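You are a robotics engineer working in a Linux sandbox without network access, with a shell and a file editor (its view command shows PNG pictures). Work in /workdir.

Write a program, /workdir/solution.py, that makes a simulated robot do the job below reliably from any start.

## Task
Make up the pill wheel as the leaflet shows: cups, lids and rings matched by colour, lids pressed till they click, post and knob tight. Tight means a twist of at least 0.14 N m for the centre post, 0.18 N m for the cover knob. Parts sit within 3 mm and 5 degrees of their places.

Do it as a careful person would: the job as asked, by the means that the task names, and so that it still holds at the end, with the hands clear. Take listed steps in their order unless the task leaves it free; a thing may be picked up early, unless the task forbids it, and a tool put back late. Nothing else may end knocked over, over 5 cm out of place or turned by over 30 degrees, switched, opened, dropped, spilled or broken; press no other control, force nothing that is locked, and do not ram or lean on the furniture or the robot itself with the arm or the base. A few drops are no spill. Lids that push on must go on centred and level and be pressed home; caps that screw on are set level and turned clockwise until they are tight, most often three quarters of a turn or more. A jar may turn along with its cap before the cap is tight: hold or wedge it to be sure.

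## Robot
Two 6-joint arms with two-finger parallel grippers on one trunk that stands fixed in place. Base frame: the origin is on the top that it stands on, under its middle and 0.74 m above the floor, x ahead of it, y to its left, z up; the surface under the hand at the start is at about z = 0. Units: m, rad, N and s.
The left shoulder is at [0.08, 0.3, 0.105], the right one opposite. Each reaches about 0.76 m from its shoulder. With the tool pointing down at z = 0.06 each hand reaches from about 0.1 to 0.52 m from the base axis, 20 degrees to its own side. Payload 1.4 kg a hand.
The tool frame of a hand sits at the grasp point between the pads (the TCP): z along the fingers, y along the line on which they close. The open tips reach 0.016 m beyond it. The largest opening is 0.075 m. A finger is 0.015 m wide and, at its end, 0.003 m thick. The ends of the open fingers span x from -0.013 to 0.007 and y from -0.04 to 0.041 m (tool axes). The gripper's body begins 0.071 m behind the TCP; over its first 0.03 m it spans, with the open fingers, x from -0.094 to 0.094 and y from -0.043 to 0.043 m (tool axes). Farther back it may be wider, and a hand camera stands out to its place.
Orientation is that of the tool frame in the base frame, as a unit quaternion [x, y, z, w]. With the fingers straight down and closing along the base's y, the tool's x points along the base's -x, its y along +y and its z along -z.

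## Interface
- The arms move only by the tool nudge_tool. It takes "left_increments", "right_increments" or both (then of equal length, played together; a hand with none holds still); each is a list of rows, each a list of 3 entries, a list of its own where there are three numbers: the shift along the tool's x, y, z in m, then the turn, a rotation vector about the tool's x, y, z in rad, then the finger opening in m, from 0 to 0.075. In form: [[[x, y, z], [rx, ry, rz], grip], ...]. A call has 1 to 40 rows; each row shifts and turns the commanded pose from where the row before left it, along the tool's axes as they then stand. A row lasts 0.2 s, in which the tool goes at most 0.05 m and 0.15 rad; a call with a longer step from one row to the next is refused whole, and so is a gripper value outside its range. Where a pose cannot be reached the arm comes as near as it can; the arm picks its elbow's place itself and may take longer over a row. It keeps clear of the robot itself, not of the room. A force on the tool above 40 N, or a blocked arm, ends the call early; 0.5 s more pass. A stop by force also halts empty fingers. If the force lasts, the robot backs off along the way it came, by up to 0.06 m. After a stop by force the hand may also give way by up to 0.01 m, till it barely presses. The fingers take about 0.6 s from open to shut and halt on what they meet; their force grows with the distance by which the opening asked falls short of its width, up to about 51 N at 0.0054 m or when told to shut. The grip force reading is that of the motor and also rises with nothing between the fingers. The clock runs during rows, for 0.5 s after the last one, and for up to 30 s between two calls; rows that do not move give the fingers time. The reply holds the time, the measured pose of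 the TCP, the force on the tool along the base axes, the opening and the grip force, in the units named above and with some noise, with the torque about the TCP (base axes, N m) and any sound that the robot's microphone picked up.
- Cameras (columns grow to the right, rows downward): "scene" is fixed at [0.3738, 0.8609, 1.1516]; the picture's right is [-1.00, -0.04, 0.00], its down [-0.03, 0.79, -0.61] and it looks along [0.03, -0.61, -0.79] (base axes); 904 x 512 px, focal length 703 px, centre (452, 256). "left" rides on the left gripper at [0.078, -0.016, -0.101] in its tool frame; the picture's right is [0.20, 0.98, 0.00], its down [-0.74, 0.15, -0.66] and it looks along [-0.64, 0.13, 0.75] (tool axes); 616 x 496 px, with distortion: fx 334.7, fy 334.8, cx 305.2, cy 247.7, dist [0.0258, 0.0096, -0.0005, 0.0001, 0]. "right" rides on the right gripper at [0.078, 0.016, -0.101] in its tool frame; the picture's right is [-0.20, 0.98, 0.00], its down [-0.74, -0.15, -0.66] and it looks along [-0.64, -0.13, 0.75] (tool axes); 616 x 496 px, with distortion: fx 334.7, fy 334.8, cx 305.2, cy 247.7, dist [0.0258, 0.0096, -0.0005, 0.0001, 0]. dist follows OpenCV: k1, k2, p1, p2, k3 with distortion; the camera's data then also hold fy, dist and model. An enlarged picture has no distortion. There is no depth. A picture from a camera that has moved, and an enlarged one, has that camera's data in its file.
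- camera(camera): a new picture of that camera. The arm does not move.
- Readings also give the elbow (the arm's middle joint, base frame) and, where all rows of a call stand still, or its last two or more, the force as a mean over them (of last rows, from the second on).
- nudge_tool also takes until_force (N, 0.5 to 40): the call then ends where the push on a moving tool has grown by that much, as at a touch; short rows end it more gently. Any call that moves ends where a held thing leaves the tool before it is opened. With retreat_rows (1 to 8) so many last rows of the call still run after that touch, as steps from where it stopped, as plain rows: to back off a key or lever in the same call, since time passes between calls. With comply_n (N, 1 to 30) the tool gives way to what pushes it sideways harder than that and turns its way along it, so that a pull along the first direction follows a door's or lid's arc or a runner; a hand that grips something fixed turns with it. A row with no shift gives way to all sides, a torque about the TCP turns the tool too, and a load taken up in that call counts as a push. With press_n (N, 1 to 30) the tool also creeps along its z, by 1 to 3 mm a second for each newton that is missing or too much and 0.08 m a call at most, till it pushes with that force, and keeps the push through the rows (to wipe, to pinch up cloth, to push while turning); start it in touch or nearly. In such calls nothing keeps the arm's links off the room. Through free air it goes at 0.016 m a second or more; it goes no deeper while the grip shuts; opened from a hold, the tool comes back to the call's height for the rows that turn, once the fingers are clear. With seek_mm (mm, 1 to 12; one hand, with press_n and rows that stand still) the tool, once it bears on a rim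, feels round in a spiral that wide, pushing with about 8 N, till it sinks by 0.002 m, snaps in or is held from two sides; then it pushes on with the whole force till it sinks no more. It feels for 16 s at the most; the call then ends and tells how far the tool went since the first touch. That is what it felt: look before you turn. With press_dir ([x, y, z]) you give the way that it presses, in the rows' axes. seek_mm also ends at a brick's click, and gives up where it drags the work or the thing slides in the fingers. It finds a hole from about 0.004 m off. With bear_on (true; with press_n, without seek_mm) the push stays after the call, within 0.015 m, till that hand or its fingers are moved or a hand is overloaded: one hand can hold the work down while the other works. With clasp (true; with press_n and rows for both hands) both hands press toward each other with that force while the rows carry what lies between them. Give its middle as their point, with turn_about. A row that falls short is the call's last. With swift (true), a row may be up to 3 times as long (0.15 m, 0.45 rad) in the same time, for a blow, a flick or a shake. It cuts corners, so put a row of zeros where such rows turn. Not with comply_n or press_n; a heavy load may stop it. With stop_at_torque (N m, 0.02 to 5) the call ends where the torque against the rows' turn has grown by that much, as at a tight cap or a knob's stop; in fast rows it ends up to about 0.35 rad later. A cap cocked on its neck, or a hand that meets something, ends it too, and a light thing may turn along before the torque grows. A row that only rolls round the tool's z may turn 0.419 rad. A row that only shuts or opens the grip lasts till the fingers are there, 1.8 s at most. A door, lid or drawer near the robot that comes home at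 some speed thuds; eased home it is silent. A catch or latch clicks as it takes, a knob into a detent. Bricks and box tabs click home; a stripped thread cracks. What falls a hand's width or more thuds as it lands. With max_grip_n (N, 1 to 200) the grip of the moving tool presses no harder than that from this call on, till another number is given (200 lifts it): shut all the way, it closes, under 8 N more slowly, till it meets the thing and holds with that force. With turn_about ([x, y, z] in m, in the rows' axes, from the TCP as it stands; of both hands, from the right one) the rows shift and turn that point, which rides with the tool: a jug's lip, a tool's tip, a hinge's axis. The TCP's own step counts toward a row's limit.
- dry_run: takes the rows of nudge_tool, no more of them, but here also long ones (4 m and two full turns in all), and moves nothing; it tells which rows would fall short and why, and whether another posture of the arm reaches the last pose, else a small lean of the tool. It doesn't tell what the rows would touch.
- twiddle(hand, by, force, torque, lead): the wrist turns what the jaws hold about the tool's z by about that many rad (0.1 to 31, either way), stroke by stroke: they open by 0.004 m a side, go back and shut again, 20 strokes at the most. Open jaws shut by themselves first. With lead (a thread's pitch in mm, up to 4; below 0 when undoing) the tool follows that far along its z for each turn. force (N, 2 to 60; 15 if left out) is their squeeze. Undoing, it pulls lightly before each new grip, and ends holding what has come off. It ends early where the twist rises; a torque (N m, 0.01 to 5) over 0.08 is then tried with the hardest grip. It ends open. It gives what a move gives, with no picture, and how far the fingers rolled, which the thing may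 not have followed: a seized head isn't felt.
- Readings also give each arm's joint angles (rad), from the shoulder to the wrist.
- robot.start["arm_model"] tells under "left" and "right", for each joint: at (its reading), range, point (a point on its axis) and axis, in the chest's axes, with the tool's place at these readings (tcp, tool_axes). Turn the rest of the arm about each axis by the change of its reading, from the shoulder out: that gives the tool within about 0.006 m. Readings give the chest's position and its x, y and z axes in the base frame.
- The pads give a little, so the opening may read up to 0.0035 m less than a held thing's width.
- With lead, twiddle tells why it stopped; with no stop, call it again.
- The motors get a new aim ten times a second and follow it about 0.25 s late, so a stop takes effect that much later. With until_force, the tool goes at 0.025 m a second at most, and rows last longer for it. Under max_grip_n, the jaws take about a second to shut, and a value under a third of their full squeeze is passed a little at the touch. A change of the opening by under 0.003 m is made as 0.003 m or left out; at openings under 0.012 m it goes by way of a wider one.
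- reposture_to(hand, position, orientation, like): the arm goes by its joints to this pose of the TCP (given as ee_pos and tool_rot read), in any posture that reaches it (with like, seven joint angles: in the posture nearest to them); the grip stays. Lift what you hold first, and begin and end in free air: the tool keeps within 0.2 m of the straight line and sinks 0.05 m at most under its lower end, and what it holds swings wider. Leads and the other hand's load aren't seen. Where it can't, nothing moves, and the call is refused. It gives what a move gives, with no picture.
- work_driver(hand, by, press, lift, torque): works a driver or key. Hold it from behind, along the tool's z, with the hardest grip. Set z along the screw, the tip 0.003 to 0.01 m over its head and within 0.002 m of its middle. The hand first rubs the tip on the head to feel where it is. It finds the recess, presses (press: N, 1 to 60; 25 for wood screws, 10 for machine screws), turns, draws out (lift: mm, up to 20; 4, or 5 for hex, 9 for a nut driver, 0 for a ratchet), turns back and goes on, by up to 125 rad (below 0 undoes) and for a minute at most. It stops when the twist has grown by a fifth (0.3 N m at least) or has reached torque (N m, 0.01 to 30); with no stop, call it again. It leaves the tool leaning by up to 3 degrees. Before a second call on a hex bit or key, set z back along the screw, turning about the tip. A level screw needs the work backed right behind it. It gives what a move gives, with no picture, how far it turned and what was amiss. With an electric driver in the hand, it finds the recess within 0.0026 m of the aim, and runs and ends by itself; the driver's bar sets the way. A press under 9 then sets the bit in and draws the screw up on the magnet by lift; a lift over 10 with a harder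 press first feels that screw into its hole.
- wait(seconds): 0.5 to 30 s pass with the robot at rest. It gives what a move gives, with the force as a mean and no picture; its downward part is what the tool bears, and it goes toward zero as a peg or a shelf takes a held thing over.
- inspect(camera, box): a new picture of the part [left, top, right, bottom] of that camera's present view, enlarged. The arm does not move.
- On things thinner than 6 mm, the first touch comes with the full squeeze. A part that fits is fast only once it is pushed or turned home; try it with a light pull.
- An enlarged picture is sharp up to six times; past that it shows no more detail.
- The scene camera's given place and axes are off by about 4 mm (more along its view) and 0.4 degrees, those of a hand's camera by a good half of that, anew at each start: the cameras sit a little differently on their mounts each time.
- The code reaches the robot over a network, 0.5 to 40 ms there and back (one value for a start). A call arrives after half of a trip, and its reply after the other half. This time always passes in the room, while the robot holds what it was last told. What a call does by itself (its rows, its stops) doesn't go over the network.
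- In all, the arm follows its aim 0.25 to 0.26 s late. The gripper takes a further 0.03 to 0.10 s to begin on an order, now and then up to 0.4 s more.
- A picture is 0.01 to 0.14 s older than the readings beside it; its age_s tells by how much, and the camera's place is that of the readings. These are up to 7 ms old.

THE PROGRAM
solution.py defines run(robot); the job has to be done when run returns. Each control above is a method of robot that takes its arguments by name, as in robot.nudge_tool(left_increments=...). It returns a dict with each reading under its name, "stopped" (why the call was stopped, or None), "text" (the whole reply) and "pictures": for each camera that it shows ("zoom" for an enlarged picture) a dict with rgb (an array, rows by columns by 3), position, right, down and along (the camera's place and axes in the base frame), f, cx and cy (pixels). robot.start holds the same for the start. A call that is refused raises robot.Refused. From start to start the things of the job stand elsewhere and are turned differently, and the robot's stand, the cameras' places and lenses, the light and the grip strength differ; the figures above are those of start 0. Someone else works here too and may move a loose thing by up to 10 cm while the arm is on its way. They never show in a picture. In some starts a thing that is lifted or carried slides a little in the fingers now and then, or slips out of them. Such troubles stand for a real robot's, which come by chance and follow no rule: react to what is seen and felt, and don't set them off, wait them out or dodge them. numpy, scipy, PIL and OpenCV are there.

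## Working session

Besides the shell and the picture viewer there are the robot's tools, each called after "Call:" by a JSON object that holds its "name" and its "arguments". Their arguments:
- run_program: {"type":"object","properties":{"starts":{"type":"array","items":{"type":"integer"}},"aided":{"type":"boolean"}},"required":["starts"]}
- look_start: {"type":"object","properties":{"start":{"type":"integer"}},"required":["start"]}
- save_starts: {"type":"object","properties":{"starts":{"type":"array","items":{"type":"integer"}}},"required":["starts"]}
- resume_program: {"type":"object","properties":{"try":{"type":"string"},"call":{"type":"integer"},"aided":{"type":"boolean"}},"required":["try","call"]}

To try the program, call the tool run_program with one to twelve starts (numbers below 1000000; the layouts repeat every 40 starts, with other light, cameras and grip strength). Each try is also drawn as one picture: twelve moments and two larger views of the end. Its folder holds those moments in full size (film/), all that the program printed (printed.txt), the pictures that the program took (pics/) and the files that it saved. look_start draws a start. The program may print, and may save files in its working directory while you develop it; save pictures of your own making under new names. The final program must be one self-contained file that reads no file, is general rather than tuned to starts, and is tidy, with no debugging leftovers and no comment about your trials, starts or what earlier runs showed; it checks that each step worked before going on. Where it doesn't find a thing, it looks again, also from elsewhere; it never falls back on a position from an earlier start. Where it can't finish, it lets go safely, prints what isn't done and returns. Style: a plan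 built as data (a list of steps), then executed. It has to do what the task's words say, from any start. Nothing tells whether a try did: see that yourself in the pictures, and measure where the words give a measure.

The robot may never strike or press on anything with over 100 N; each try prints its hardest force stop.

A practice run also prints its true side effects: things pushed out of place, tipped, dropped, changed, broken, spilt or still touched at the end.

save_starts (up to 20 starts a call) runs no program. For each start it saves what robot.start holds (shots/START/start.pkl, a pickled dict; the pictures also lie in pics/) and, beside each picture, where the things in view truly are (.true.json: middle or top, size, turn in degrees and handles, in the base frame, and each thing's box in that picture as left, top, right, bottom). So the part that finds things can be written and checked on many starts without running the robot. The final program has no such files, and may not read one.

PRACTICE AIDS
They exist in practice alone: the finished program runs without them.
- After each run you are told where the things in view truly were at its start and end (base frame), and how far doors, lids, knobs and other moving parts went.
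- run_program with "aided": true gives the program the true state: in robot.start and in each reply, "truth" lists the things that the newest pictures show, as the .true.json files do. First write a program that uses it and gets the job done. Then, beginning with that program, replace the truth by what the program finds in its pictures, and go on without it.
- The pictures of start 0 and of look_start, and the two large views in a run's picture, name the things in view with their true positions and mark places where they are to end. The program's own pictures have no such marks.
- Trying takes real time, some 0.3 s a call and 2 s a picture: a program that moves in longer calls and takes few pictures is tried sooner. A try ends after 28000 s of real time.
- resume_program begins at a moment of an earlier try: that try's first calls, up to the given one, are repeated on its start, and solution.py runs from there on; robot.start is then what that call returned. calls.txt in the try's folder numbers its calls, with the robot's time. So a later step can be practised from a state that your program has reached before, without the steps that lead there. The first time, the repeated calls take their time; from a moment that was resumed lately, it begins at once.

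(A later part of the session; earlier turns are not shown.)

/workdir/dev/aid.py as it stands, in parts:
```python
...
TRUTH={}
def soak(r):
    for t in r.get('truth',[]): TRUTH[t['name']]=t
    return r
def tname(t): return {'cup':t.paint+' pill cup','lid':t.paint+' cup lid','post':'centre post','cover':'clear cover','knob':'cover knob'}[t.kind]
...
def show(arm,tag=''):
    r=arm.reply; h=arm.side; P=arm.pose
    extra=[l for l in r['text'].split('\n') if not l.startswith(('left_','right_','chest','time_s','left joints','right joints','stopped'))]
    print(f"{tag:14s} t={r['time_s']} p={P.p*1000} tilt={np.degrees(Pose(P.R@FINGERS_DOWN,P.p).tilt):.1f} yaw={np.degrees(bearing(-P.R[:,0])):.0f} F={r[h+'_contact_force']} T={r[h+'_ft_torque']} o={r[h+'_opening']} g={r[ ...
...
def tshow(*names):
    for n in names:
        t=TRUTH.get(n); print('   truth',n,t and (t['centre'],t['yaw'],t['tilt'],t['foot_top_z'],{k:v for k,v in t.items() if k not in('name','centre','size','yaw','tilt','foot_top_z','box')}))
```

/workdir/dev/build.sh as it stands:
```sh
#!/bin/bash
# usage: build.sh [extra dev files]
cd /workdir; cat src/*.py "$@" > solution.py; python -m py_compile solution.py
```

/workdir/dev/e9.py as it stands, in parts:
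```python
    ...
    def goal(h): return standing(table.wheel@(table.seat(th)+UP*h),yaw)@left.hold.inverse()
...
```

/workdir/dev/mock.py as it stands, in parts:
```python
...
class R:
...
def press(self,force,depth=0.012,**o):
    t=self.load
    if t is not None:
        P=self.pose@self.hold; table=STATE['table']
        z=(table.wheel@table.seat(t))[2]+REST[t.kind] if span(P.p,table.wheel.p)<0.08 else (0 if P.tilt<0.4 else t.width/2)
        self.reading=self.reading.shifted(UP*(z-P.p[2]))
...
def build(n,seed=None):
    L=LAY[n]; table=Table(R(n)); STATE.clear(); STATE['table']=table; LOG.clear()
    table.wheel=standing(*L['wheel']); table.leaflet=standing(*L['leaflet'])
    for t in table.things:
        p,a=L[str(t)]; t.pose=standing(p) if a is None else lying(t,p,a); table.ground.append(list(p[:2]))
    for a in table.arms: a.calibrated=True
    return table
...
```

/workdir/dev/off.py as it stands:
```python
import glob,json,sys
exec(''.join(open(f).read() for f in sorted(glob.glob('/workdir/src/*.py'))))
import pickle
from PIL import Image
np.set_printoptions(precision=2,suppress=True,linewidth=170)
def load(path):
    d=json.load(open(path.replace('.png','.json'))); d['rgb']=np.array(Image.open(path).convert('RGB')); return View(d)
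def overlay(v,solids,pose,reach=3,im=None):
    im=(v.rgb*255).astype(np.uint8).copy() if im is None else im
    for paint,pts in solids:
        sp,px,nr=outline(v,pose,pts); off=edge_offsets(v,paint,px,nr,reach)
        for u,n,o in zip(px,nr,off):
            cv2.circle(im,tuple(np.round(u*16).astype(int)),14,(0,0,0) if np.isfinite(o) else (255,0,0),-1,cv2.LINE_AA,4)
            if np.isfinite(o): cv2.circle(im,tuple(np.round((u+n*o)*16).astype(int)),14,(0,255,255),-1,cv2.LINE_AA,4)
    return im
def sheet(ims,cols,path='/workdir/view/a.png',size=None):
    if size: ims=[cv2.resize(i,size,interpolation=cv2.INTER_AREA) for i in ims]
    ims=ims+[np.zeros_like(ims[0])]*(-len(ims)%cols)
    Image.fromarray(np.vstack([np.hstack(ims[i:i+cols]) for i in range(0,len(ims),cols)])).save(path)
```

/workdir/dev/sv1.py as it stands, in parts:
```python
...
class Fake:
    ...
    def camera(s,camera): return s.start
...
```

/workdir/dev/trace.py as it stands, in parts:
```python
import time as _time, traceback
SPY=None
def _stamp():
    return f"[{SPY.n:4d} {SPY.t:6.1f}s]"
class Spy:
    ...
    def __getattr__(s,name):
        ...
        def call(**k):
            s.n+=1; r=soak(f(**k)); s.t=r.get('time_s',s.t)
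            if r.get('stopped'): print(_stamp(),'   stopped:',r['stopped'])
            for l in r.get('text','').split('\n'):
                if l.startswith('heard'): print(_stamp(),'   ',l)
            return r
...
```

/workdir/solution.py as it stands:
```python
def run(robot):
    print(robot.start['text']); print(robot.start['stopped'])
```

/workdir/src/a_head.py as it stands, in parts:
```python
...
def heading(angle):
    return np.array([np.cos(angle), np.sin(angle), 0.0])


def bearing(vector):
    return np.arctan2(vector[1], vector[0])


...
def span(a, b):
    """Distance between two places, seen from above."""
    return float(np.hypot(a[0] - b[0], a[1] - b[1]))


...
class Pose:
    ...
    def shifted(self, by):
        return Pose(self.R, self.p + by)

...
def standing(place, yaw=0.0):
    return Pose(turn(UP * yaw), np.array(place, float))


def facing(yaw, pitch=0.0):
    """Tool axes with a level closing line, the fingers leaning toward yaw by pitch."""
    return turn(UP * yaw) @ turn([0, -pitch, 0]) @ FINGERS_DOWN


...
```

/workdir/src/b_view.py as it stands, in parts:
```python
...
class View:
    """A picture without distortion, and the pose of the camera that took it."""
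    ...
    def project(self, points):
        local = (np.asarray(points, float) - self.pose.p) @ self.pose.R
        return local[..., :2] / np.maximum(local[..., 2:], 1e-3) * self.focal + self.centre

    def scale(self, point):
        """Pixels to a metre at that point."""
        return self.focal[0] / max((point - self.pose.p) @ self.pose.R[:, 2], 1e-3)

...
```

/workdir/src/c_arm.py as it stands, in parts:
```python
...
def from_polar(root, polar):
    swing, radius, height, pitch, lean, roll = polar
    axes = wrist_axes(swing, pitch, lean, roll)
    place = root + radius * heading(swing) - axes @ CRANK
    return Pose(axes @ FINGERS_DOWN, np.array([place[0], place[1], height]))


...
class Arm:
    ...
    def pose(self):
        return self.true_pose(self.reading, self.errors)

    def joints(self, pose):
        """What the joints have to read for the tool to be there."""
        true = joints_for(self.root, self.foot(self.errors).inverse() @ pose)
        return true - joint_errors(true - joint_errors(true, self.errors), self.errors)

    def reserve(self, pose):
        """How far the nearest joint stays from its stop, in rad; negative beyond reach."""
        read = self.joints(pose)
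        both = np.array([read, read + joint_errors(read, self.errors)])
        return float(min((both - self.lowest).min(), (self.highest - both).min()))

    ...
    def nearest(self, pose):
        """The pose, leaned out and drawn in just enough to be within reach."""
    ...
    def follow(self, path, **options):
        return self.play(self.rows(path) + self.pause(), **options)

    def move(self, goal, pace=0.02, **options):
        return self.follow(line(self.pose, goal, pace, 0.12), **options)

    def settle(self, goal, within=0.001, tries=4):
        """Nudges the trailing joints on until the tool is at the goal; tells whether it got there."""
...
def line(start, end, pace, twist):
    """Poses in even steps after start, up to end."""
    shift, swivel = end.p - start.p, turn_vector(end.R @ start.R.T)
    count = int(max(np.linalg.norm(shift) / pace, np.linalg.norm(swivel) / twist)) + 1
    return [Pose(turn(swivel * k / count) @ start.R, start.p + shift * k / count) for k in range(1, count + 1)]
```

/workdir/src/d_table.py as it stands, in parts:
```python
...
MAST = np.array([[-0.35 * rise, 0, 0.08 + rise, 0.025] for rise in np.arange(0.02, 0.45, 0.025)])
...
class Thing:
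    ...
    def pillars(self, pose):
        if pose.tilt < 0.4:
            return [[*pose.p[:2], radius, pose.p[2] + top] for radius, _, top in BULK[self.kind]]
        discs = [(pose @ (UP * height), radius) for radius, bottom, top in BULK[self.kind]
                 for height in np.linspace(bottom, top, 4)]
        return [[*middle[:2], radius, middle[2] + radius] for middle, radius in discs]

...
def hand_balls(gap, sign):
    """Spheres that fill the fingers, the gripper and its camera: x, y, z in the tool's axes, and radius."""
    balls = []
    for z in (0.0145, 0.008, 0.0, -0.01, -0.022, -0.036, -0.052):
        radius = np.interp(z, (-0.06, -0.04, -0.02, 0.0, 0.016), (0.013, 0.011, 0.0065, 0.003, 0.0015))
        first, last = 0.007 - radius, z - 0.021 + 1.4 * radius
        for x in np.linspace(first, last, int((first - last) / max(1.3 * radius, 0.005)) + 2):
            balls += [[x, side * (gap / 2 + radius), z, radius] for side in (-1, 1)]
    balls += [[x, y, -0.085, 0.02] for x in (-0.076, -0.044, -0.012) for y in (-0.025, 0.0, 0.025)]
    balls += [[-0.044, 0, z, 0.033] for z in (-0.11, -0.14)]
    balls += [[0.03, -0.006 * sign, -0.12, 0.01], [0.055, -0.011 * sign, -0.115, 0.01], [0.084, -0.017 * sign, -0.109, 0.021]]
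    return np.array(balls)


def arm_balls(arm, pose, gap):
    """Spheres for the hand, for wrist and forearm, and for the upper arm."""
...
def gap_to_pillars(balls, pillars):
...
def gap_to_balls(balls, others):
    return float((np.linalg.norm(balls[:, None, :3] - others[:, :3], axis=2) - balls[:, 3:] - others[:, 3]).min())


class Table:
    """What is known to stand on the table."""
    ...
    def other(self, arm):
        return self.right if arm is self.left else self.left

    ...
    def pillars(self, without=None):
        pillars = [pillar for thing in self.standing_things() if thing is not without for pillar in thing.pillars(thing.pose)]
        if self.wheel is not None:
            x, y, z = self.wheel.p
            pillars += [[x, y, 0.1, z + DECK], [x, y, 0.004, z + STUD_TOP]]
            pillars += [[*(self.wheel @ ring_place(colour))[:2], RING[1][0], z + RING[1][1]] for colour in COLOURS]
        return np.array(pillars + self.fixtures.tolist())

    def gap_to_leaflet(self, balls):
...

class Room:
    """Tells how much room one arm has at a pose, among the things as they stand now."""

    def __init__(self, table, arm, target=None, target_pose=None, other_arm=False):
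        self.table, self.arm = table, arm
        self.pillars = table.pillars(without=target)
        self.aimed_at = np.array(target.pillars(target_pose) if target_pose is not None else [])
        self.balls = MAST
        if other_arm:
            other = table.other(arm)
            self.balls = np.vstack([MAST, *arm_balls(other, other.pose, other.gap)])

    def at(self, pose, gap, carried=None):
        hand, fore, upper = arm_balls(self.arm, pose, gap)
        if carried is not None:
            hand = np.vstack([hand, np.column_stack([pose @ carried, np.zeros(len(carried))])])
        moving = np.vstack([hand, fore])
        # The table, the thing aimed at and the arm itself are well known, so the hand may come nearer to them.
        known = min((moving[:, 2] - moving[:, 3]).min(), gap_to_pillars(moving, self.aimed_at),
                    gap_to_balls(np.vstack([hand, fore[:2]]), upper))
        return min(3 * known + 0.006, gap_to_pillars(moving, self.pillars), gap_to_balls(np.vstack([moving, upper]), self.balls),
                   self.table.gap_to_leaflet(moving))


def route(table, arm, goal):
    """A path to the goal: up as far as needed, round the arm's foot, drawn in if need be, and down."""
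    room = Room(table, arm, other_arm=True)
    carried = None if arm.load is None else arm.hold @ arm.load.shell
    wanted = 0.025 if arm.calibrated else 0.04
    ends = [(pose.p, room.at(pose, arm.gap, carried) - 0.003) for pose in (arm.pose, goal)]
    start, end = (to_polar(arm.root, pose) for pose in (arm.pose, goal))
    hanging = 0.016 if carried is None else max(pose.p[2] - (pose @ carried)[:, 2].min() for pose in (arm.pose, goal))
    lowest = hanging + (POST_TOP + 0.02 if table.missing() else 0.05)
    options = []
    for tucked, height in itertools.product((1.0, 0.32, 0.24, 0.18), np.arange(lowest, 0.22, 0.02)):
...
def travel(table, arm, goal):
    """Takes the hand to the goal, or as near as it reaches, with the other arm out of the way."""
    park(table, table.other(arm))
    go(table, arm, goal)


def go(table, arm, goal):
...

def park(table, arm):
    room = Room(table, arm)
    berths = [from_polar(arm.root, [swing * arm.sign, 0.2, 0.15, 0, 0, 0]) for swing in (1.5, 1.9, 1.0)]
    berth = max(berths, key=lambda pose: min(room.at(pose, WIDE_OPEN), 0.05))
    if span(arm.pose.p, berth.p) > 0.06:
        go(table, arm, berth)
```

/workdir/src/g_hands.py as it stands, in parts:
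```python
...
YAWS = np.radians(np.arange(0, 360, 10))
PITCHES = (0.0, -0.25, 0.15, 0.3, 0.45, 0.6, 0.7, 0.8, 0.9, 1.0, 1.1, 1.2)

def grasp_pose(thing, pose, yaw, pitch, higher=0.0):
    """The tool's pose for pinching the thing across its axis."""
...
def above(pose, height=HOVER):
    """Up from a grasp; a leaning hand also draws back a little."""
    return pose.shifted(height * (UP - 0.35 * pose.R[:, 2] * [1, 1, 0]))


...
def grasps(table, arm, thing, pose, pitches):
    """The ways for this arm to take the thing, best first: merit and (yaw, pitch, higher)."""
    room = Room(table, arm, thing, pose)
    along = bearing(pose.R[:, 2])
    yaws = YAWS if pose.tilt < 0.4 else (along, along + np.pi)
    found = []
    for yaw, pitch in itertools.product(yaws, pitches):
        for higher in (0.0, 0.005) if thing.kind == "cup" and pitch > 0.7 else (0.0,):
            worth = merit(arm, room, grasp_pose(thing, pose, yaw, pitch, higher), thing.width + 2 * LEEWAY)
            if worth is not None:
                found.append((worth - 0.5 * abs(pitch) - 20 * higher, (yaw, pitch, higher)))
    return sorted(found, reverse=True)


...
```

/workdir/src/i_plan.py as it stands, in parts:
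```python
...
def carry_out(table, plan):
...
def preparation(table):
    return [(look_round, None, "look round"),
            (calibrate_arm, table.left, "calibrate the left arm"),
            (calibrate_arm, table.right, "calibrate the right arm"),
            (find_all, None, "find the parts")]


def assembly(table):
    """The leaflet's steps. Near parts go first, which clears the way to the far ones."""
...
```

```bash
cd /workdir && cat > dev/m2.py <<'E'
import sys; sys.path.insert(0,'dev')
import mock; from mock import *
t=build(31); arm=t.left
for th in (t.cover,t.cups['red']):
  for higher in (0,0.005,0.008):
    for pitch in np.arange(0.9,1.4,0.05):
        best=None
        for r in np.arange(0.6,0.8,0.002):
            P=standing(arm.root+r*heading(0)); g=grasp_pose(th,P,0,pitch,higher)
            if arm.reserve(g)>0.0: best=r; G=g
        h,f,u=arm_balls(arm,G,0.047)
        print(th.kind,'higher',higher,'pitch %.0f reach %.3f'%(np.degrees(pitch),best),'cam %.1f'%((h[-1,2]-h[-1,3])*1000),'fore %.0f'%((f[:,2]-f[:,3]).min()*1000),arm.joints(G))
E
python dev/m2.py; cat dev/hand1.py | head -40
```

```text
cover higher 0 pitch 52 reach 0.684 cam 41.9 fore 154 [ 0.    1.23  0.13  0.64 -0.    0.  ]
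cover higher 0 pitch 54 reach 0.696 cam 34.6 fore 147 [ 0.    1.26  0.11  0.58 -0.    0.  ]
cover higher 0 pitch 57 reach 0.706 cam 27.2 fore 149 [ 0.    1.25  0.17  0.48 -0.    0.  ]
cover higher 0 pitch 60 reach 0.716 cam 19.9 fore 142 [ 0.    1.25  0.2   0.4  -0.    0.  ]
cover higher 0 pitch 63 reach 0.728 cam 12.6 fore 132 [ 0.    1.32  0.1   0.38 -0.    0.  ]
cover higher 0 pitch 66 reach 0.736 cam 5.3 fore 129 [ 0.    1.3   0.18  0.27 -0.    0.  ]
cover higher 0 pitch 69 reach 0.746 cam -2.0 fore 121 [ 0.    1.36  0.12  0.23 -0.    0.  ]
cover higher 0 pitch 72 reach 0.754 cam -9.2 fore 113 [ 0.    1.38  0.12  0.16 -0.    0.  ]
cover higher 0 pitch 74 reach 0.760 cam -16.3 fore 105 [ 0.    1.37  0.18  0.05 -0.    0.  ]
cover higher 0 pitch 77 reach 0.766 cam -23.3 fore 97 [ 0.    1.38  0.2  -0.03 -0.    0.  ]
cover higher 0.005 pitch 52 reach 0.682 cam 46.9 fore 160 [ 0.    1.21  0.16  0.64 -0.    0.  ]
cover higher 0.005 pitch 54 reach 0.694 cam 39.6 fore 155 [ 0.    1.23  0.15  0.57 -0.    0.  ]
cover higher 0.005 pitch 57 reach 0.706 cam 32.2 fore 145 [ 0.    1.27  0.11  0.53 -0.    0.  ]
cover higher 0.005 pitch 60 reach 0.716 cam 24.9 fore 146 [ 0.    1.27  0.15  0.43 -0.    0.  ]
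cover higher 0.005 pitch 63 reach 0.726 cam 17.6 fore 141 [ 0.    1.28  0.16  0.36 -0.    0.  ]
cover higher 0.005 pitch 66 reach 0.736 cam 10.3 fore 134 [ 0.    1.32  0.14  0.3  -0.    0.  ]
cover higher 0.005 pitch 69 reach 0.744 cam 3.0 fore 126 [ 0.    1.32  0.18  0.21 -0.    0.  ]
cover higher 0.005 pitch 72 reach 0.752 cam -4.2 fore 118 [ 0.    1.34  0.18  0.13 -0.    0.  ]
cover higher 0.005 pitch 74 reach 0.760 cam -11.3 fore 110 [ 0.    1.37  0.15  0.07 -0.    0.  ]
cover higher 0.005 pitch 77 reach 0.766 cam -18.3 fore 102 [ 0.    1.38  0.18 -0.01 -0.    0.  ]
cover higher 0.008 pitch 52 reach 0.682 cam 49.9 fore 156 [ 0.    1.23  0.11  0.67 -0.    0.  ]
cover higher 0.008 pitch 54 reach 0.692 cam 42.6 fore 163 [ 0.    1.2   0.2   0.55 -0.    0.  ]
cover higher 0.008 pitch 57 reach 0.704 cam 35.2 fore 155 [ 0.    1.23  0.17  0.5  -0.    0.  ]
cover higher 0.008 pitch 60 reach 0.716 cam 27.9 fore 142 [ 0.    1.28  0.11  0.46 -0.    0.  ]
cover higher 0.008 pitch 63 reach 0.726 cam 20.6 fore 139 [ 0.    1.29  0.13  0.38 -0.    0.  ]
cover higher 0.008 pitch 66 reach 0.734 cam 13.3 fore 137 [ 0.    1.28  0.2   0.27 -0.    0.  ]
cover higher 0.008 pitch 69 reach 0.744 cam 6.0 fore 129 [ 0.    1.32  0.15  0.23 -0.    0.  ]
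cover higher 0.008 pitch 72 reach 0.752 cam -1.2 fore 121 [ 0.    1.34  0.16  0.15 -0.    0.  ]
cover higher 0.008 pitch 74 reach 0.760 cam -8.3 fore 113 [ 0.    1.38  0.13  0.09 -0.    0.  ]
cover higher 0.008 pitch 77 reach 0.766 cam -15.3 fore 105 [ 0.    1.38  0.17  0.   -0.    0.  ]
cup higher 0 pitch 52 reach 0.692 cam 9.4 fore 128 [ 0.    1.3   0.13  0.57 -0.    0.  ]
cup higher 0 pitch 54 reach 0.702 cam 2.1 fore 123 [ 0.    1.29  0.18  0.48 -0.    0.  ]
cup higher 0 pitch 57 reach 0.714 cam -5.3 fore 116 [ 0.    1.34  0.11  0.45 -0.    0.  ]
cup higher 0 pitch 60 reach 0.724 cam -12.6 fore 110 [ 0.    1.36  0.11  0.38 -0.    0.  ]
cup higher 0 pitch 63 reach 0.732 cam -19.9 fore 103 [ 0.    1.34  0.18  0.27 -0.    0.  ]
cup higher 0 pitch 66 reach 0.742 cam -27.2 fore 96 [ 0.    1.4   0.12  0.23 -0.    0.  ]
cup higher 0 pitch 69 reach 0.750 cam -34.5 fore 89 [ 0.    1.42  0.12  0.16 -0.    0.  ]
cup higher 0 pitch 72 reach 0.756 cam -41.7 fore 81 [ 0.    1.41  0.19  0.06 -0.    0.  ]
cup higher 0 pitch 74 reach 0.764 cam -48.8 fore 73 [ 0.    1.47  0.11  0.02 -0.    0.  ]
cup higher 0 pitch 77 reach 0.768 cam -55.8 fore 65 [ 0.    1.45  0.2  -0.09 -0.    0.  ]
cup higher 0.005 pitch 52 reach 0.690 cam 14.4 fore 133 [ 0.    1.27  0.17  0.56 -0.    0.  ]
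cup higher 0.005 pitch 54 reach 0.702 cam 7.1 fore 128 [ 0.    1.3   0.13  0.51 -0.    0.  ]
cup higher 0.005 pitch 57 reach 0.712 cam -0.3 fore 121 [ 0.    1.3   0.17  0.43 -0.    0.  ]
cup higher 0.005 pitch 60 reach 0.722 cam -7.6 fore 115 [ 0.    1.32  0.17  0.36 -0.    0.  ]
cup higher 0.005 pitch 63 reach 0.732 cam -14.9 fore 108 [ 0.    1.35  0.15  0.3  -0.    0.  ]
cup higher 0.005 pitch 66 reach 0.740 cam -22.2 fore 101 [ 0.    1.35  0.19  0.21 -0.    0.  ]
cup higher 0.005 pitch 69 reach 0.748 cam -29.5 fore 94 [ 0.    1.37  0.2   0.13 -0.    0.  ]
cup higher 0.005 pitch 72 reach 0.756 cam -36.7 fore 86 [ 0.    1.4   0.17  0.07 -0.    0.  ]
cup higher 0.005 pitch 74 reach 0.762 cam -43.8 fore 78 [ 0.    1.41  0.2  -0.01 -0.    0.  ]
cup higher 0.005 pitch 77 reach 0.768 cam -50.8 fore 70 [ 0.    1.44  0.19 -0.08 -0.    0.  ]
cup higher 0.008 pitch 52 reach 0.690 cam 17.4 fore 136 [ 0.    1.28  0.14  0.58 -0.    0.  ]
cup higher 0.008 pitch 54 reach 0.700 cam 10.1 fore 131 [ 0.    1.27  0.2   0.49 -0.    0.  ]
cup higher 0.008 pitch 57 reach 0.712 cam 2.7 fore 124 [ 0.    1.31  0.14  0.45 -0.    0.  ]
cup higher 0.008 pitch 60 reach 0.722 cam -4.6 fore 118 [ 0.    1.33  0.15  0.37 -0.    0.  ]
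cup higher 0.008 pitch 63 reach 0.732 cam -11.9 fore 111 [ 0.    1.36  0.13  0.32 -0.    0.  ]
cup higher 0.008 pitch 66 reach 0.740 cam -19.2 fore 104 [ 0.    1.35  0.17  0.22 -0.    0.  ]
cup higher 0.008 pitch 69 reach 0.748 cam -26.5 fore 97 [ 0.    1.37  0.18  0.15 -0.    0.  ]
cup higher 0.008 pitch 72 reach 0.756 cam -33.7 fore 89 [ 0.    1.4   0.16  0.09 -0.    0.  ]
cup higher 0.008 pitch 74 reach 0.762 cam -40.8 fore 81 [ 0.    1.41  0.19 -0.   -0.    0.  ]
cup higher 0.008 pitch 77 reach 0.768 cam -47.8 fore 73 [ 0.    1.44  0.18 -0.07 -0.    0.  ]
import sys; sys.path.insert(0,'dev')
from vis0 import *
log=pickle.load(open('runs/006_start16/hand.pkl','rb'))
W=Image.new('RGB',(904*2,512*3))
sel=[0,1,4,5,6,7]
for i,k in enumerate(sel):
    name,g,r,p=log[k]; v=View(p); im=np.clip(255*(v.rgb/255.)**0.7,0,255).astype(np.uint8).copy()
    R=Rot.from_quat(r['left_tool_rot']); P=np.array(r['left_ee_pos'])
    ax=0 if name=='side' else 1; st=0.05 if k%2==0 else 0.01
    for a in np.arange(-0.15,0.151,st):
        e=np.zeros((2,3)); e[:,ax]=a; e[:,2]=[-0.3,0.05]; u=v.proj(P+R.apply(e)).round().astype(int); cv2.line(im,tuple(u[0]),tuple(u[1]),(255,0,0) if abs(a)<1e-6 else (0,160,255),1)
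    for b in np.arange(-0.3,0.051,st):
        e=np.zeros((2,3)); e[:,2]=b; e[:,ax]=[-0.15,0.15]; u=v.proj(P+R.apply(e)).round().astype(int); cv2.line(im,tuple(u[0]),tuple(u[1]),(255,0,0) if abs(b)<1e-6 else (0,160,255),1)
    W.paste(Image.fromarray(im),((i%2)*904,(i//2)*512))
W.save('view/a.png')
log=pickle.load(open('runs/006_start16/parts.pkl','rb'))
W=Image.new('RGB',(480*4,387*3))
for i,l in enumerate(log): W.paste(Image.fromarray(l[3]['rgb']).resize((480,387),Image.LANCZOS),((i%4)*480,(i//4)*387)); print(l[0],l[3]['rgb'].shape,l[3]['f'],l[3].keys()) if i==0 else 0
W.save('view/b.png')
```

```bash
cd /workdir && cat > dev/hand2.py <<'E'
import sys; sys.path.insert(0,'dev')
from off import *
log=pickle.load(open('runs/006_start16/hand.pkl','rb')); ims=[]
for k,(name,g,r,p) in enumerate(log):
    print(k,name,g,p['rgb'].shape,p['f'])
for k in (0,4):
    name,g,r,p=log[k]; v=View(p); im=np.clip(255*v.rgb**0.6,0,255).astype(np.uint8).copy()
    P=Pose(Rotation.from_quat(r['left_tool_rot']).as_matrix(),np.array(r['left_ee_pos']))
    for *c,rad in hand_balls(g,1):
        w=P@c; cv2.circle(im,v.project(w).astype(int).tolist(),int(rad*v.scale(w)),(255,0,0),1)
    cv2.drawMarker(im,v.project(P@[0.078,-0.016,-0.101]).astype(int).tolist(),(0,255,0))
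    ims.append(im)
sheet(ims,1)
E
python dev/hand2.py
```

```text
0 side 0.075 (512, 904, 3) 1802.2
1 side 0.075 (512, 904, 3) 4405.3
2 side 0.035 (512, 904, 3) 1802.2
3 side 0.035 (512, 904, 3) 4405.3
4 front 0.075 (512, 904, 3) 1802.2
5 front 0.075 (512, 904, 3) 4405.3
6 front 0.035 (512, 904, 3) 1802.2
7 front 0.035 (512, 904, 3) 4405.3
```

View /workdir/view/a.png

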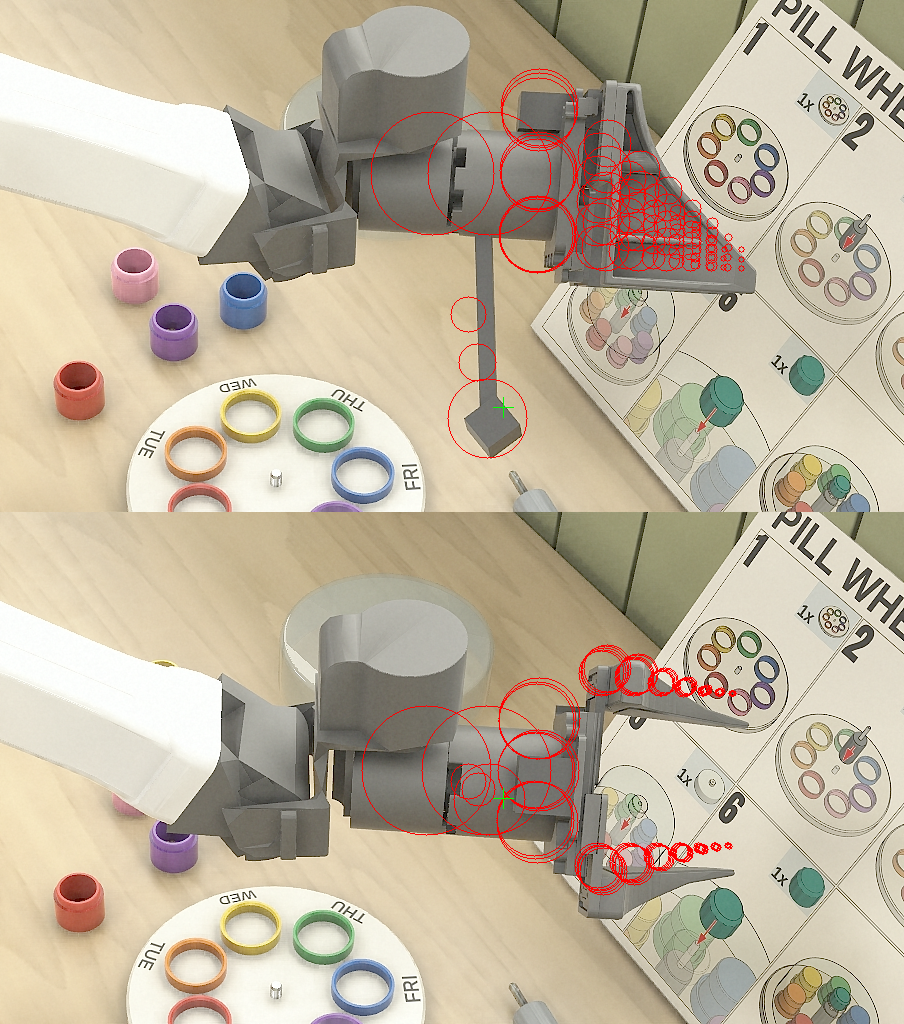

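```bash
cd /workdir && cat > dev/m3.py <<'E'
import sys; sys.path.insert(0,'dev')
import mock; from mock import *
def parts(table,arm,pose,carried):
    room=Room(table,arm,other_arm=True); hand,fore,upper=arm_balls(arm,pose,arm.gap); d={}
    if carried is not None:
        c=np.column_stack([pose@carried,np.zeros(len(carried))]); d.update(c_pil=gap_to_pillars(c,room.pillars),c_leaf=table.gap_to_leaflet(c),c_tab=3*c[:,2].min()+.006,c_self=3*gap_to_balls(c,upper)+.006)
    m=np.vstack([hand,fore])
    d.update(tab=3*(m[:,2]-m[:,3]).min()+.006,self=3*gap_to_balls(np.vstack([hand,fore[:2]]),upper)+.006,pil=gap_to_pillars(m,room.pillars),mast=gap_to_balls(np.vstack([m,upper]),MAST),other=gap_to_balls(np.vstack([m,upper]),room.balls[len(MAST):]),leaf=table.gap_to_leaflet(m))
    k=min(d,key=d.get); return k,round(d[k]*1000)
_route=mock.route; seen=set()
def route(table,arm,goal):
    carried=None if arm.load is None else arm.hold@arm.load.shell
    try: path=_route(table,arm,goal)
    except Trouble:
        print('  NO WAY',arm.side,arm.load,arm.pose.p,goal.p,'start',parts(table,arm,arm.pose,carried),'goal',parts(table,arm,goal,carried)); raise SystemExit
    P=[parts(table,arm,p,carried) for p in path]; i=int(np.argmin([p[1] for p in P])) if P else 0
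    if P and P[i][1]<12: print('  tight',arm.side,arm.load,arm.pose.p,goal.p,f'{i}/{len(P)}',path[i].p,P[i],'start',parts(table,arm,arm.pose,carried),'goal',P[-1])
    return path
mock.route=route
for n in map(int,sys.argv[1:]):
    print(n); table=build(n)
    try:
        for a in (table.right,table.left): park(table,a)
        with contextlib.redirect_stdout(sys.stderr): carry_out(table,assembly(table))
    except SystemExit: pass
E
OMP_NUM_THREADS=1 python dev/m3.py 0 3 20 24 2 11 17 19 22 23 33 39 31 2>&1 | grep -v height
```

```text
  tight left None [0.41 0.08 0.1 ] [ 0.   -0.11  0.06] 18/23 [ 0.03 -0.11  0.13] ('other', 5) start ('pil', 28) goal ('other', 18)
  NO WAY left blue lid [ 0.   -0.11  0.04] [ 0.38 -0.01  0.1 ] start ('other', 22) goal ('c_pil', 36)
  NO WAY left None [0.34 0.08 0.1 ] [-0.04 -0.1   0.06] start ('pil', 28) goal ('mast', 22)
  NO WAY left None [0.34 0.19 0.1 ] [-0.04 -0.13  0.06] start ('pil', 30) goal ('mast', 21)
  NO WAY left None [0.28 0.1  0.1 ] [-0.02 -0.15  0.06] start ('pil', 27) goal ('other', 12)
  tight left None [0.35 0.15 0.1 ] [-0.   -0.16  0.06] 31/33 [-0.   -0.15  0.09] ('other', -5) start ('pil', 38) goal ('other', -2)
  tight left blue lid [-0.   -0.16  0.04] [0.28 0.21 0.1 ] 1/28 [-0.   -0.15  0.08] ('other', -4) start ('other', 3) goal ('c_pil', 38)
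  tight left None [0.36 0.27 0.1 ] [ 0.07 -0.13  0.06] 22/24 [ 0.07 -0.13  0.07] ('other', -1) start ('pil', 38) goal ('other', -1)
  tight left blue lid [ 0.07 -0.13  0.04] [0.35 0.22 0.1 ] 1/22 [ 0.07 -0.13  0.07] ('other', -1) start ('other', 4) goal ('c_pil', 38)
  tight left None [0.41 0.23 0.1 ] [ 0.09 -0.12  0.06] 22/24 [ 0.09 -0.12  0.09] ('other', 2) start ('pil', 29) goal ('other', 4)
  tight left blue lid [ 0.09 -0.12  0.04] [0.47 0.14 0.1 ] 1/20 [ 0.09 -0.12  0.07] ('other', 4) start ('other', 9) goal ('c_pil', 36)
  tight left None [0.39 0.12 0.1 ] [ 0.07 -0.1   0.06] 22/24 [ 0.07 -0.1   0.08] ('other', 8) start ('pil', 29) goal ('other', 16)
  tight left None [0.28 0.08 0.1 ] [ 0.02 -0.15  0.06] 16/18 [ 0.02 -0.15  0.07] ('other', -1) start ('pil', 26) goal ('other', -1)
  tight left blue lid [ 0.02 -0.15  0.04] [0.36 0.03 0.1 ] 1/19 [ 0.02 -0.15  0.07] ('other', -1) start ('other', 4) goal ('c_pil', 37)
put the cover on: no hand can take the cover
put the cover on: no hand can take the cover
put the cover on: no hand can take the cover
put the cover on: no hand can take the cover
put the cover on: no hand can take the cover
  tight left None [0.48 0.12 0.1 ] [ 0.16 -0.2   0.06] 33/35 [ 0.16 -0.2   0.09] ('other', 3) start ('pil', 26) goal ('other', 4)
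  tight left blue lid [ 0.16 -0.2   0.04] [0.44 0.09 0.1 ] 0/30 [ 0.16 -0.2   0.05] ('other', 3) start ('other', 5) goal ('c_pil', 37)
put the cover on: no hand can take the cover
put the cover on: no hand can take the cover
put the cover on: no hand can take the cover
put the cover on: no hand can take the cover
put the cover on: no hand can take the cover
0
3
20
24
2
  tight right None [ 0.24 -0.46  0.13] [ 0.07 -0.46  0.15] 0/10 [ 0.22 -0.47  0.13] ('leaf', -4) start ('leaf', -9) goal ('pil', 92)
11
17
  tight right None [ 0.24 -0.46  0.13] [ 0.07 -0.46  0.15] 0/10 [ 0.22 -0.47  0.13] ('leaf', 3) start ('leaf', -3) goal ('pil', 92)
19
22
  tight right None [ 0.29 -0.38  0.13] [ 0.07 -0.46  0.15] 0/18 [ 0.29 -0.38  0.15] ('leaf', -17) start ('leaf', -17) goal ('leaf', 60)
23
  tight right None [ 0.24 -0.46  0.13] [ 0.07 -0.46  0.15] 0/10 [ 0.22 -0.47  0.13] ('leaf', 2) start ('leaf', -3) goal ('pil', 92)
33
  tight right None [ 0.24 -0.46  0.13] [ 0.07 -0.46  0.15] 0/10 [ 0.22 -0.47  0.13] ('leaf', -4) start ('leaf', -9) goal ('pil', 92)
39
31
```

```bash
cd /workdir && cat > dev/ed.py <<'E'
def sub(path,old,new,count=1):
    path='/workdir/src/'+path
    s=open(path).read(); assert s.count(old)>=1,(path,old); assert count==0 or s.count(old)==count,(path,old,s.count(old)); open(path,'w').write(s.replace(old,new))
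def between(path,start,end,new):
    path='/workdir/src/'+path
    s=open(path).read(); i=s.index(start); j=len(s) if end is None else s.index(end,i); open(path,'w').write(s[:i]+new+s[j:])
E
python - <<'E'
import sys; sys.path.insert(0,'dev')
from ed import *
D='d_table.py'
between(D,'class Room:','    def at(self, pose, gap','''def berth(table, arm):
    """Where the arm waits, out to its own side."""
    poses = [from_polar(arm.root, [swing * arm.sign, 0.21, 0.15, 0, 0, 0]) for swing in (1.5, 1.9)]
    return max(poses, key=lambda pose: min(table.gap_to_leaflet(arm_balls(arm, pose, WIDE_OPEN)[0]), 0.05))


class Room:
    """Tells how much room one arm has at a pose, among the things as they stand now.

    The other arm counts as waiting at its berth, with a wide margin, unless the room is for a move right now.
    """

    def __init__(self, table, arm, target=None, target_pose=None, right_now=False):
        self.table, self.arm, other = table, arm, table.other(arm)
        self.pillars = table.pillars(without=target)
        self.aimed_at = np.array(target.pillars(target_pose) if target_pose is not None else [])
        self.balls = np.vstack([MAST, *arm_balls(other, other.pose if right_now else berth(table, other), other.gap)])
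        self.balls[:, 3] += 0.0 if right_now else 0.025

''')
sub(D,'Room(table, arm, other_arm=True)','Room(table, arm, right_now=True)')
between(D,'def park(table, arm):',None,'''def park(table, arm):
    if span(arm.pose.p, berth(table, arm).p) > 0.06:
        go(table, arm, berth(table, arm))


''')
sub(D,'[0.084, -0.017 * sign, -0.109, 0.021]','[0.084, -0.017 * sign, -0.109, 0.017]')
G='g_hands.py'
sub(G,'PITCHES = (0.0, -0.25, 0.15, 0.3, 0.45, 0.6, 0.7, 0.8, 0.9, 1.0, 1.1, 1.2)','PITCHES = (0.0, -0.25, 0.15, 0.3, 0.45, 0.6, 0.7, *np.arange(0.8, 1.3, 0.03))')
sub(G,'''    yaws = YAWS if pose.tilt < 0.4 else (along, along + np.pi)
''','''    yaws = YAWS + bearing(pose.p - arm.root) if pose.tilt < 0.4 else (along, along + np.pi)
''')
sub(G,'''(0.0, 0.005) if thing.kind == "cup" and pitch > 0.7 else (0.0,)''','''(0.0, 0.004) if thing.kind in ("cup", "cover") and pitch > 0.7 else (0.0,)''')
E
sed -i 's/other_arm=True/right_now=True/' dev/mock.py dev/m3.py
export OMP_NUM_THREADS=1 OPENBLAS_NUM_THREADS=1; timeout 570 python dev/mock.py plain 0 3 20 24 2 11 19 39 31 25 5 15
```

```text
 0 ok   r=0.39 takes=25 rows=2080 clear=16 tilt=11 lim=0 12s grepos:l49/15 whicov:l56/18 
 3 ok   r=0.34 takes=25 rows=2496 clear=17 tilt=10 lim=0 14s  
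20 ok   r=0.28 takes=25 rows=2210 clear=17 tilt=9 lim=0 14s whicov:l53/18 
24 ok   r=0.29 takes=25 rows=2188 clear=17 tilt=11 lim=0 13s whicov:l66/18 
 2 ok   r=0.36 takes=23 rows=1747 clear=-7 tilt=9 lim=0 9s whicov:l48/18 
11 ok   r=0.28 takes=23 rows=1965 clear=17 tilt=11 lim=0 10s whicov:l58/18 
19 ok   r=0.25 takes=19 rows=1540 clear=17 tilt=1 lim=0 6s  
39 ok   r=0.35 takes=26 rows=2172 clear=17 tilt=7 lim=0 14s whicov:l68/16 
31 ok   r=0.40 takes=23 rows=2112 clear=15 tilt=11 lim=0 11s grepos:r-43/6 whicov:l70/15 
25 FAIL r=0.40 takes=11 rows=856 clear=17 tilt=10 lim=0 10s yelcup:l58/10 ['put the green cup in its ring: no hand can take the green cup']
 5 ok   r=0.37 takes=22 rows=1753 clear=14 tilt=9 lim=0 9s grecup:l46/27 yelcup:l49/27 whicov:l68/16 
15 ok   r=0.42 takes=23 rows=1958 clear=16 tilt=10 lim=0 10s yelcup:l46/27 whicov:l66/18 
```

```bash
cd /workdir && (export OMP_NUM_THREADS=1 OPENBLAS_NUM_THREADS=1; nohup python dev/mock.py wheel > /tmp/mock_wheel.txt 2>&1 &) ; python - <<'E'
s=open('/workdir/dev/trace.py').read()
s=s.replace("""            s.n+=1; r=soak(f(**k)); s.t""","""            s.n+=1; r=f(**k)
            for t in r.get('truth',[]):
                o=TRUTH.get(t['name']); held=TABLE is not None and any(a.load is not None and tname(a.load)==t['name'] for a in TABLE.arms)
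                if held: HELD.add(t['name'])
                elif t['name'] in HELD: HELD.discard(t['name'])
                elif o and np.linalg.norm(np.subtract(o['centre'],t['centre']))>0.02 and t['centre'][2]<0.035: print(_stamp(),'   MOVED',t['name'],o['centre'],t['centre'],o['yaw'],t['yaw'],t['tilt'])
            soak(r); s.t""")
s=s.replace("if l.startswith('heard'): print(_stamp(),'   ',l)","if not l.startswith(('left_','right_','chest','time_s','left joints','right joints','stopped')) and name not in('camera','inspect') and l: print(_stamp(),'   ',l[:200])")
s=s.replace("SPY=None\n","SPY=TABLE=None; HELD=set()\n_tinit=Table.__init__\ndef _ti(self,robot):\n    global TABLE\n    _tinit(self,robot); TABLE=self\nTable.__init__=_ti\n")
open('/workdir/dev/trace.py','w').write(s)
E
cat > dev/e11.py <<'E'
def _run(robot):
    table=Table(robot); arm=table.left
    carry_out(table,preparation(table)[:2])
    # camera touching the table
    tip=np.array([0.001,0,0.016])
    def tip_pose(p,yaw,pitch): return Pose(facing(yaw,pitch),np.array(p)-facing(yaw,pitch)@tip)
    travel(table,arm,tip_pose([0.50,0.56,0.09],0.53,1.05))
    for z in (0.05,0.04,0.035,0.03,0.025,0.02,0.015,0.01):
        g=tip_pose([0.50,0.56,z],0.53,1.05); arm.move(g); arm.move(g); h=arm_balls(arm,arm.pose,arm.gap)[0]; show(arm,'z %.3f cam %.1f'%(z,(h[-1,2]-h[-1,3])*1000))
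        if arm.reply['left_contact_force'][2]>14: break
    arm.move(above(arm.pose,0.07))
    # cover drag
    c=table.cover.pose.p; out=heading(bearing(c-arm.root)); yaw=bearing(out); arm.gap=0.03
    tshow('clear cover')
    for force in (3,6):
        robot.camera(camera='scene'); c=np.array(TRUTH['clear cover']['centre'])*[1,1,0]+(table.cover.pose.p-np.array(C0)*[1,1,0] if force>3 else 0) if force>3 else c
        if force==3: C0=TRUTH['clear cover']['centre']
        g=tip_pose(c-0.055*out+UP*0.05,yaw,1.0); travel(table,arm,above(g,0.03)); arm.settle(g,0.002); show(arm,'over roof')
        arm.press(force); show(arm,'pressed')
        arm.follow(line(arm.pose,arm.pose.shifted(-0.04*out),0.004,0.1),press_n=force,press_dir=(arm.pose.R.T@-UP).tolist()); show(arm,'dragged')
        arm.move(arm.nearest(above(arm.pose,0.03))); robot.camera(camera='scene'); tshow('clear cover')
    # wheel drag
    out=heading(bearing(table.wheel.p-arm.root)); tshow('pill wheel base')
    g=tip_pose(table.wheel.p-0.088*out+UP*0.022,bearing(out),0.0); arm.gap=0.02; travel(table,arm,above(g,0.04)); arm.settle(g,0.002); arm.press(4); show(arm,'pressed')
    arm.follow(line(arm.pose,arm.pose.shifted(-0.03*out),0.004,0.1),press_n=4); show(arm,'dragged')
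    arm.move(arm.nearest(above(arm.pose,0.05))); park(table,arm); robot.camera(camera='scene'); tshow('pill wheel base')
E
dev/build.sh dev/aid.py dev/trace.py dev/e11.py; python - <<'E'
import pickle
L=pickle.load(open('/workdir/dev/layouts.pkl','rb'))[31]
print({k:[round(float(x),2) for x in v[0][:2]] for k,v in L.items()})
E
```

```text
{'wheel': [0.43, 0.15], 'leaflet': [0.52, -0.09], 'red cup': [0.6, 0.19], 'orange cup': [0.35, 0.31], 'yellow cup': [0.67, 0.37], 'green cup': [0.49, 0.46], 'blue cup': [0.47, 0.32], 'purple cup': [0.57, 0.25], 'pink cup': [0.56, 0.35], 'red lid': [0.1, 0.05], 'orange lid': [0.27, -0.1], 'yellow lid': [0.26, 0.19], 'green lid': [0.22, -0.17], 'blue lid': [0.16, -0.2], 'purple lid': [0.21, 0.08], 'pink lid': [0.37, -0.12], 'cover': [0.79, 0.14], 'knob': [0.43, -0.09], 'post': [0.21, -0.24]}
```

Call:
{"name": "run_program", "arguments": {"starts": [31], "aided": true}}

```text
start 31: the program ran to its end; ended at 101 s after 83 calls; force stops 0; side effects: none; picture: runs/020_start31/film.png
truly, at the start (base frame, m): pill wheel base middle [0.43, 0.146, 0.013], turned -141.0 degrees; red pill cup middle [0.603, 0.189, 0.014], turned 111.0 degrees; orange pill cup middle [0.354, 0.306, 0.014], turned 128.0 degrees; yellow pill cup middle [0.674, 0.366, 0.014], turned -71.0 degrees; green pill cup middle [0.488, 0.464, 0.014], turned 114.0 degrees; blue pill cup middle [0.474, 0.324, 0.014], turned -142.0 degrees; purple pill cup middle [0.573, 0.247, 0.014], turned 29.0 degrees; pink pill cup middle [0.564, 0.347, 0.014], turned 90.0 degrees; clear cover middle [0.786, 0.137, 0.029], turned -47.0 degrees; red cup lid middle [0.098, 0.05, 0.006], turned 128.0 degrees; orange cup lid middle [0.274, -0.099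, 0.006], turned 54.0 degrees; yellow cup lid middle [0.258, 0.193, 0.006], turned 148.0 degrees; green cup lid middle [0.218, -0.171, 0.006], turned -156.0 degrees; blue cup lid middle [0.157, -0.2, 0.006], turned 79.0 degrees; purple cup lid middle [0.214, 0.078, 0.006], turned -78.0 degrees; pink cup lid middle [0.371, -0.121, 0.006], turned 153.0 degrees
truly, at the end (base frame, m): pill wheel base middle [0.43, 0.146, 0.013], turned -141.0 degrees; red pill cup middle [0.603, 0.189, 0.014], turned 111.0 degrees; orange pill cup middle [0.354, 0.306, 0.014], turned 128.0 degrees; yellow pill cup middle [0.674, 0.366, 0.014], turned -71.0 degrees; green pill cup middle [0.488, 0.464, 0.014], turned 114.0 degrees; blue pill cup middle [0.474, 0.324, 0.014], turned -142.0 degrees; purple pill cup middle [0.573, 0.247, 0.014], turned 29.0 degrees; pink pill cup middle [0.564, 0.347, 0.014], turned 90.0 degrees; clear cover middle [0.787, 0.137, 0.029], turned -47.0 degrees; red cup lid middle [0.098, 0.05, 0.006], turned 128.0 degrees; orange cup lid middle [0.274, -0.099, 0.006], turned 54.0 degrees; yellow cup lid middle [0.258, 0.193, 0.006], turned 148.0 degrees; green cup lid middle [0.218, -0.171, 0.006], turned -156.0 degrees; blue cup lid middle [0.157, -0.2, 0.006], turned 79.0 degrees; purple cup lid middle [0.214, 0.078, 0.006], turned -78.0 degrees; pink cup lid middle [0.371, -0.121, 0.006], turned 153.0 degrees
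0.16 8
[  37   33.1s]    -> scatter 0.20 10
[  39   37.0s]    -> scatter 0.19 7
[  41   39.5s]    -> scatter 0.23 9
[  43   41.8s]    -> scatter 0.21 10
[  45   44.1s]    -> scatter 0.24 9
[  47   47.6s]    -> scatter 0.25 9
[  47   47.6s]   -> [ 20.42  -3.85  -2.86  20.88 -80.35  26.29   8.81  15.05   0.15  14.73   2.95   4.28   7.53  -2.8  -10.11   0.24] [0.65 1.03 0.66]
z 0.050 cam 22.3 t=53.7 p=[488.36 553.61  57.15] tilt=59.9 yaw=31 F=[-0.9, -1.5, 0.4] T=[0.04, 0.0, 0.0] o=0.0749 g=0.1  
z 0.040 cam 14.6 t=55.6 p=[488.77 553.53  50.04] tilt=60.1 yaw=31 F=[-0.4, -0.1, 1.5] T=[-0.01, 0.05, 0.02] o=0.0749 g=0.1  
z 0.035 cam 5.9 t=57.6 p=[488.5  552.16  41.89] tilt=60.3 yaw=30 F=[-1.9, -0.2, 4.6] T=[-0.02, 0.13, -0.12] o=0.0749 g=0.1  
z 0.030 cam 2.8 t=59.5 p=[488.02 553.74  38.1 ] tilt=60.0 yaw=30 F=[0.1, -0.6, 1.3] T=[-0.02, 0.04, 0.01] o=0.0749 g=0.0  
z 0.025 cam 1.6 t=61.3 p=[488.53 553.07  37.28] tilt=60.2 yaw=30 F=[-1.0, -0.3, 10.3] T=[-1.06, 1.4, -0.2] o=0.0749 g=0.1  
z 0.020 cam 0.3 t=63.2 p=[488.81 552.75  36.61] tilt=60.5 yaw=31 F=[-5.9, -1.3, 20.3] T=[-1.9, 2.66, -0.23] o=0.0749 g=0.0  
   truth clear cover ([0.786, 0.137, 0.029], -47.0, 0, [0.0, 0.057], {})
over roof      t=69.9 p=[729.93 157.2   58.78] tilt=57.1 yaw=-12 F=[-19.2, 4.4, -1.6] T=[-0.04, -0.11, 0.13] o=0.0304 g=0.0  
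pressed        t=72.1 p=[738.42 156.2   58.18] tilt=60.3 yaw=-12 F=[3.3, -0.8, 2.6] T=[-0.01, 0.02, 0.02] o=0.0304 g=0.1  
dragged        t=74.8 p=[713.97 163.09  55.34] tilt=65.8 yaw=-12 F=[3.6, -1.8, 4.1] T=[0.04, -0.02, 0.06] o=0.0304 g=0.0  
   truth clear cover ([0.786, 0.137, 0.029], -47.0, 0, [0.0, 0.057], {})
over roof      t=78.7 p=[728.26 158.53  60.86] tilt=57.1 yaw=-12 F=[-2.8, 0.6, -1.2] T=[0.0, -0.03, -0.04] o=0.0304 g=0.1  
pressed        t=80.8 p=[737.98 156.89  57.85] tilt=60.7 yaw=-12 F=[1.0, 0.0, 2.0] T=[0.0, 0.01, -0.04] o=0.0304 g=0.0  
dragged        t=83.5 p=[714.79 162.5   54.77] tilt=66.8 yaw=-11 F=[2.8, -0.7, 4.5] T=[0.0, -0.01, 0.02] o=0.0304 g=0.0  
   truth clear cover ([0.787, 0.137, 0.029], -47.0, 0, [0.0, 0.057], {})
   truth pill wheel base ([0.43, 0.146, 0.013], -141.0, 0, [0.0, 0.025], {})
pressed        t=92.4 p=[353.98 184.1   29.97] tilt=0.4 yaw=-21 F=[1.5, -0.8, 4.8] T=[0.08, 0.1, -0.01] o=0.0205 g=0.1  
dragged        t=94.8 p=[350.22 184.62  30.19] tilt=6.4 yaw=-21 F=[3.3, -2.4, 7.5] T=[0.05, 0.1, -0.03] o=0.0205 g=0.0  
   truth pill wheel base ([0.43, 0.146, 0.013], -141.0, 0, [0.0, 0.025], {})
cpu 8 calls 83 time 101.4
```

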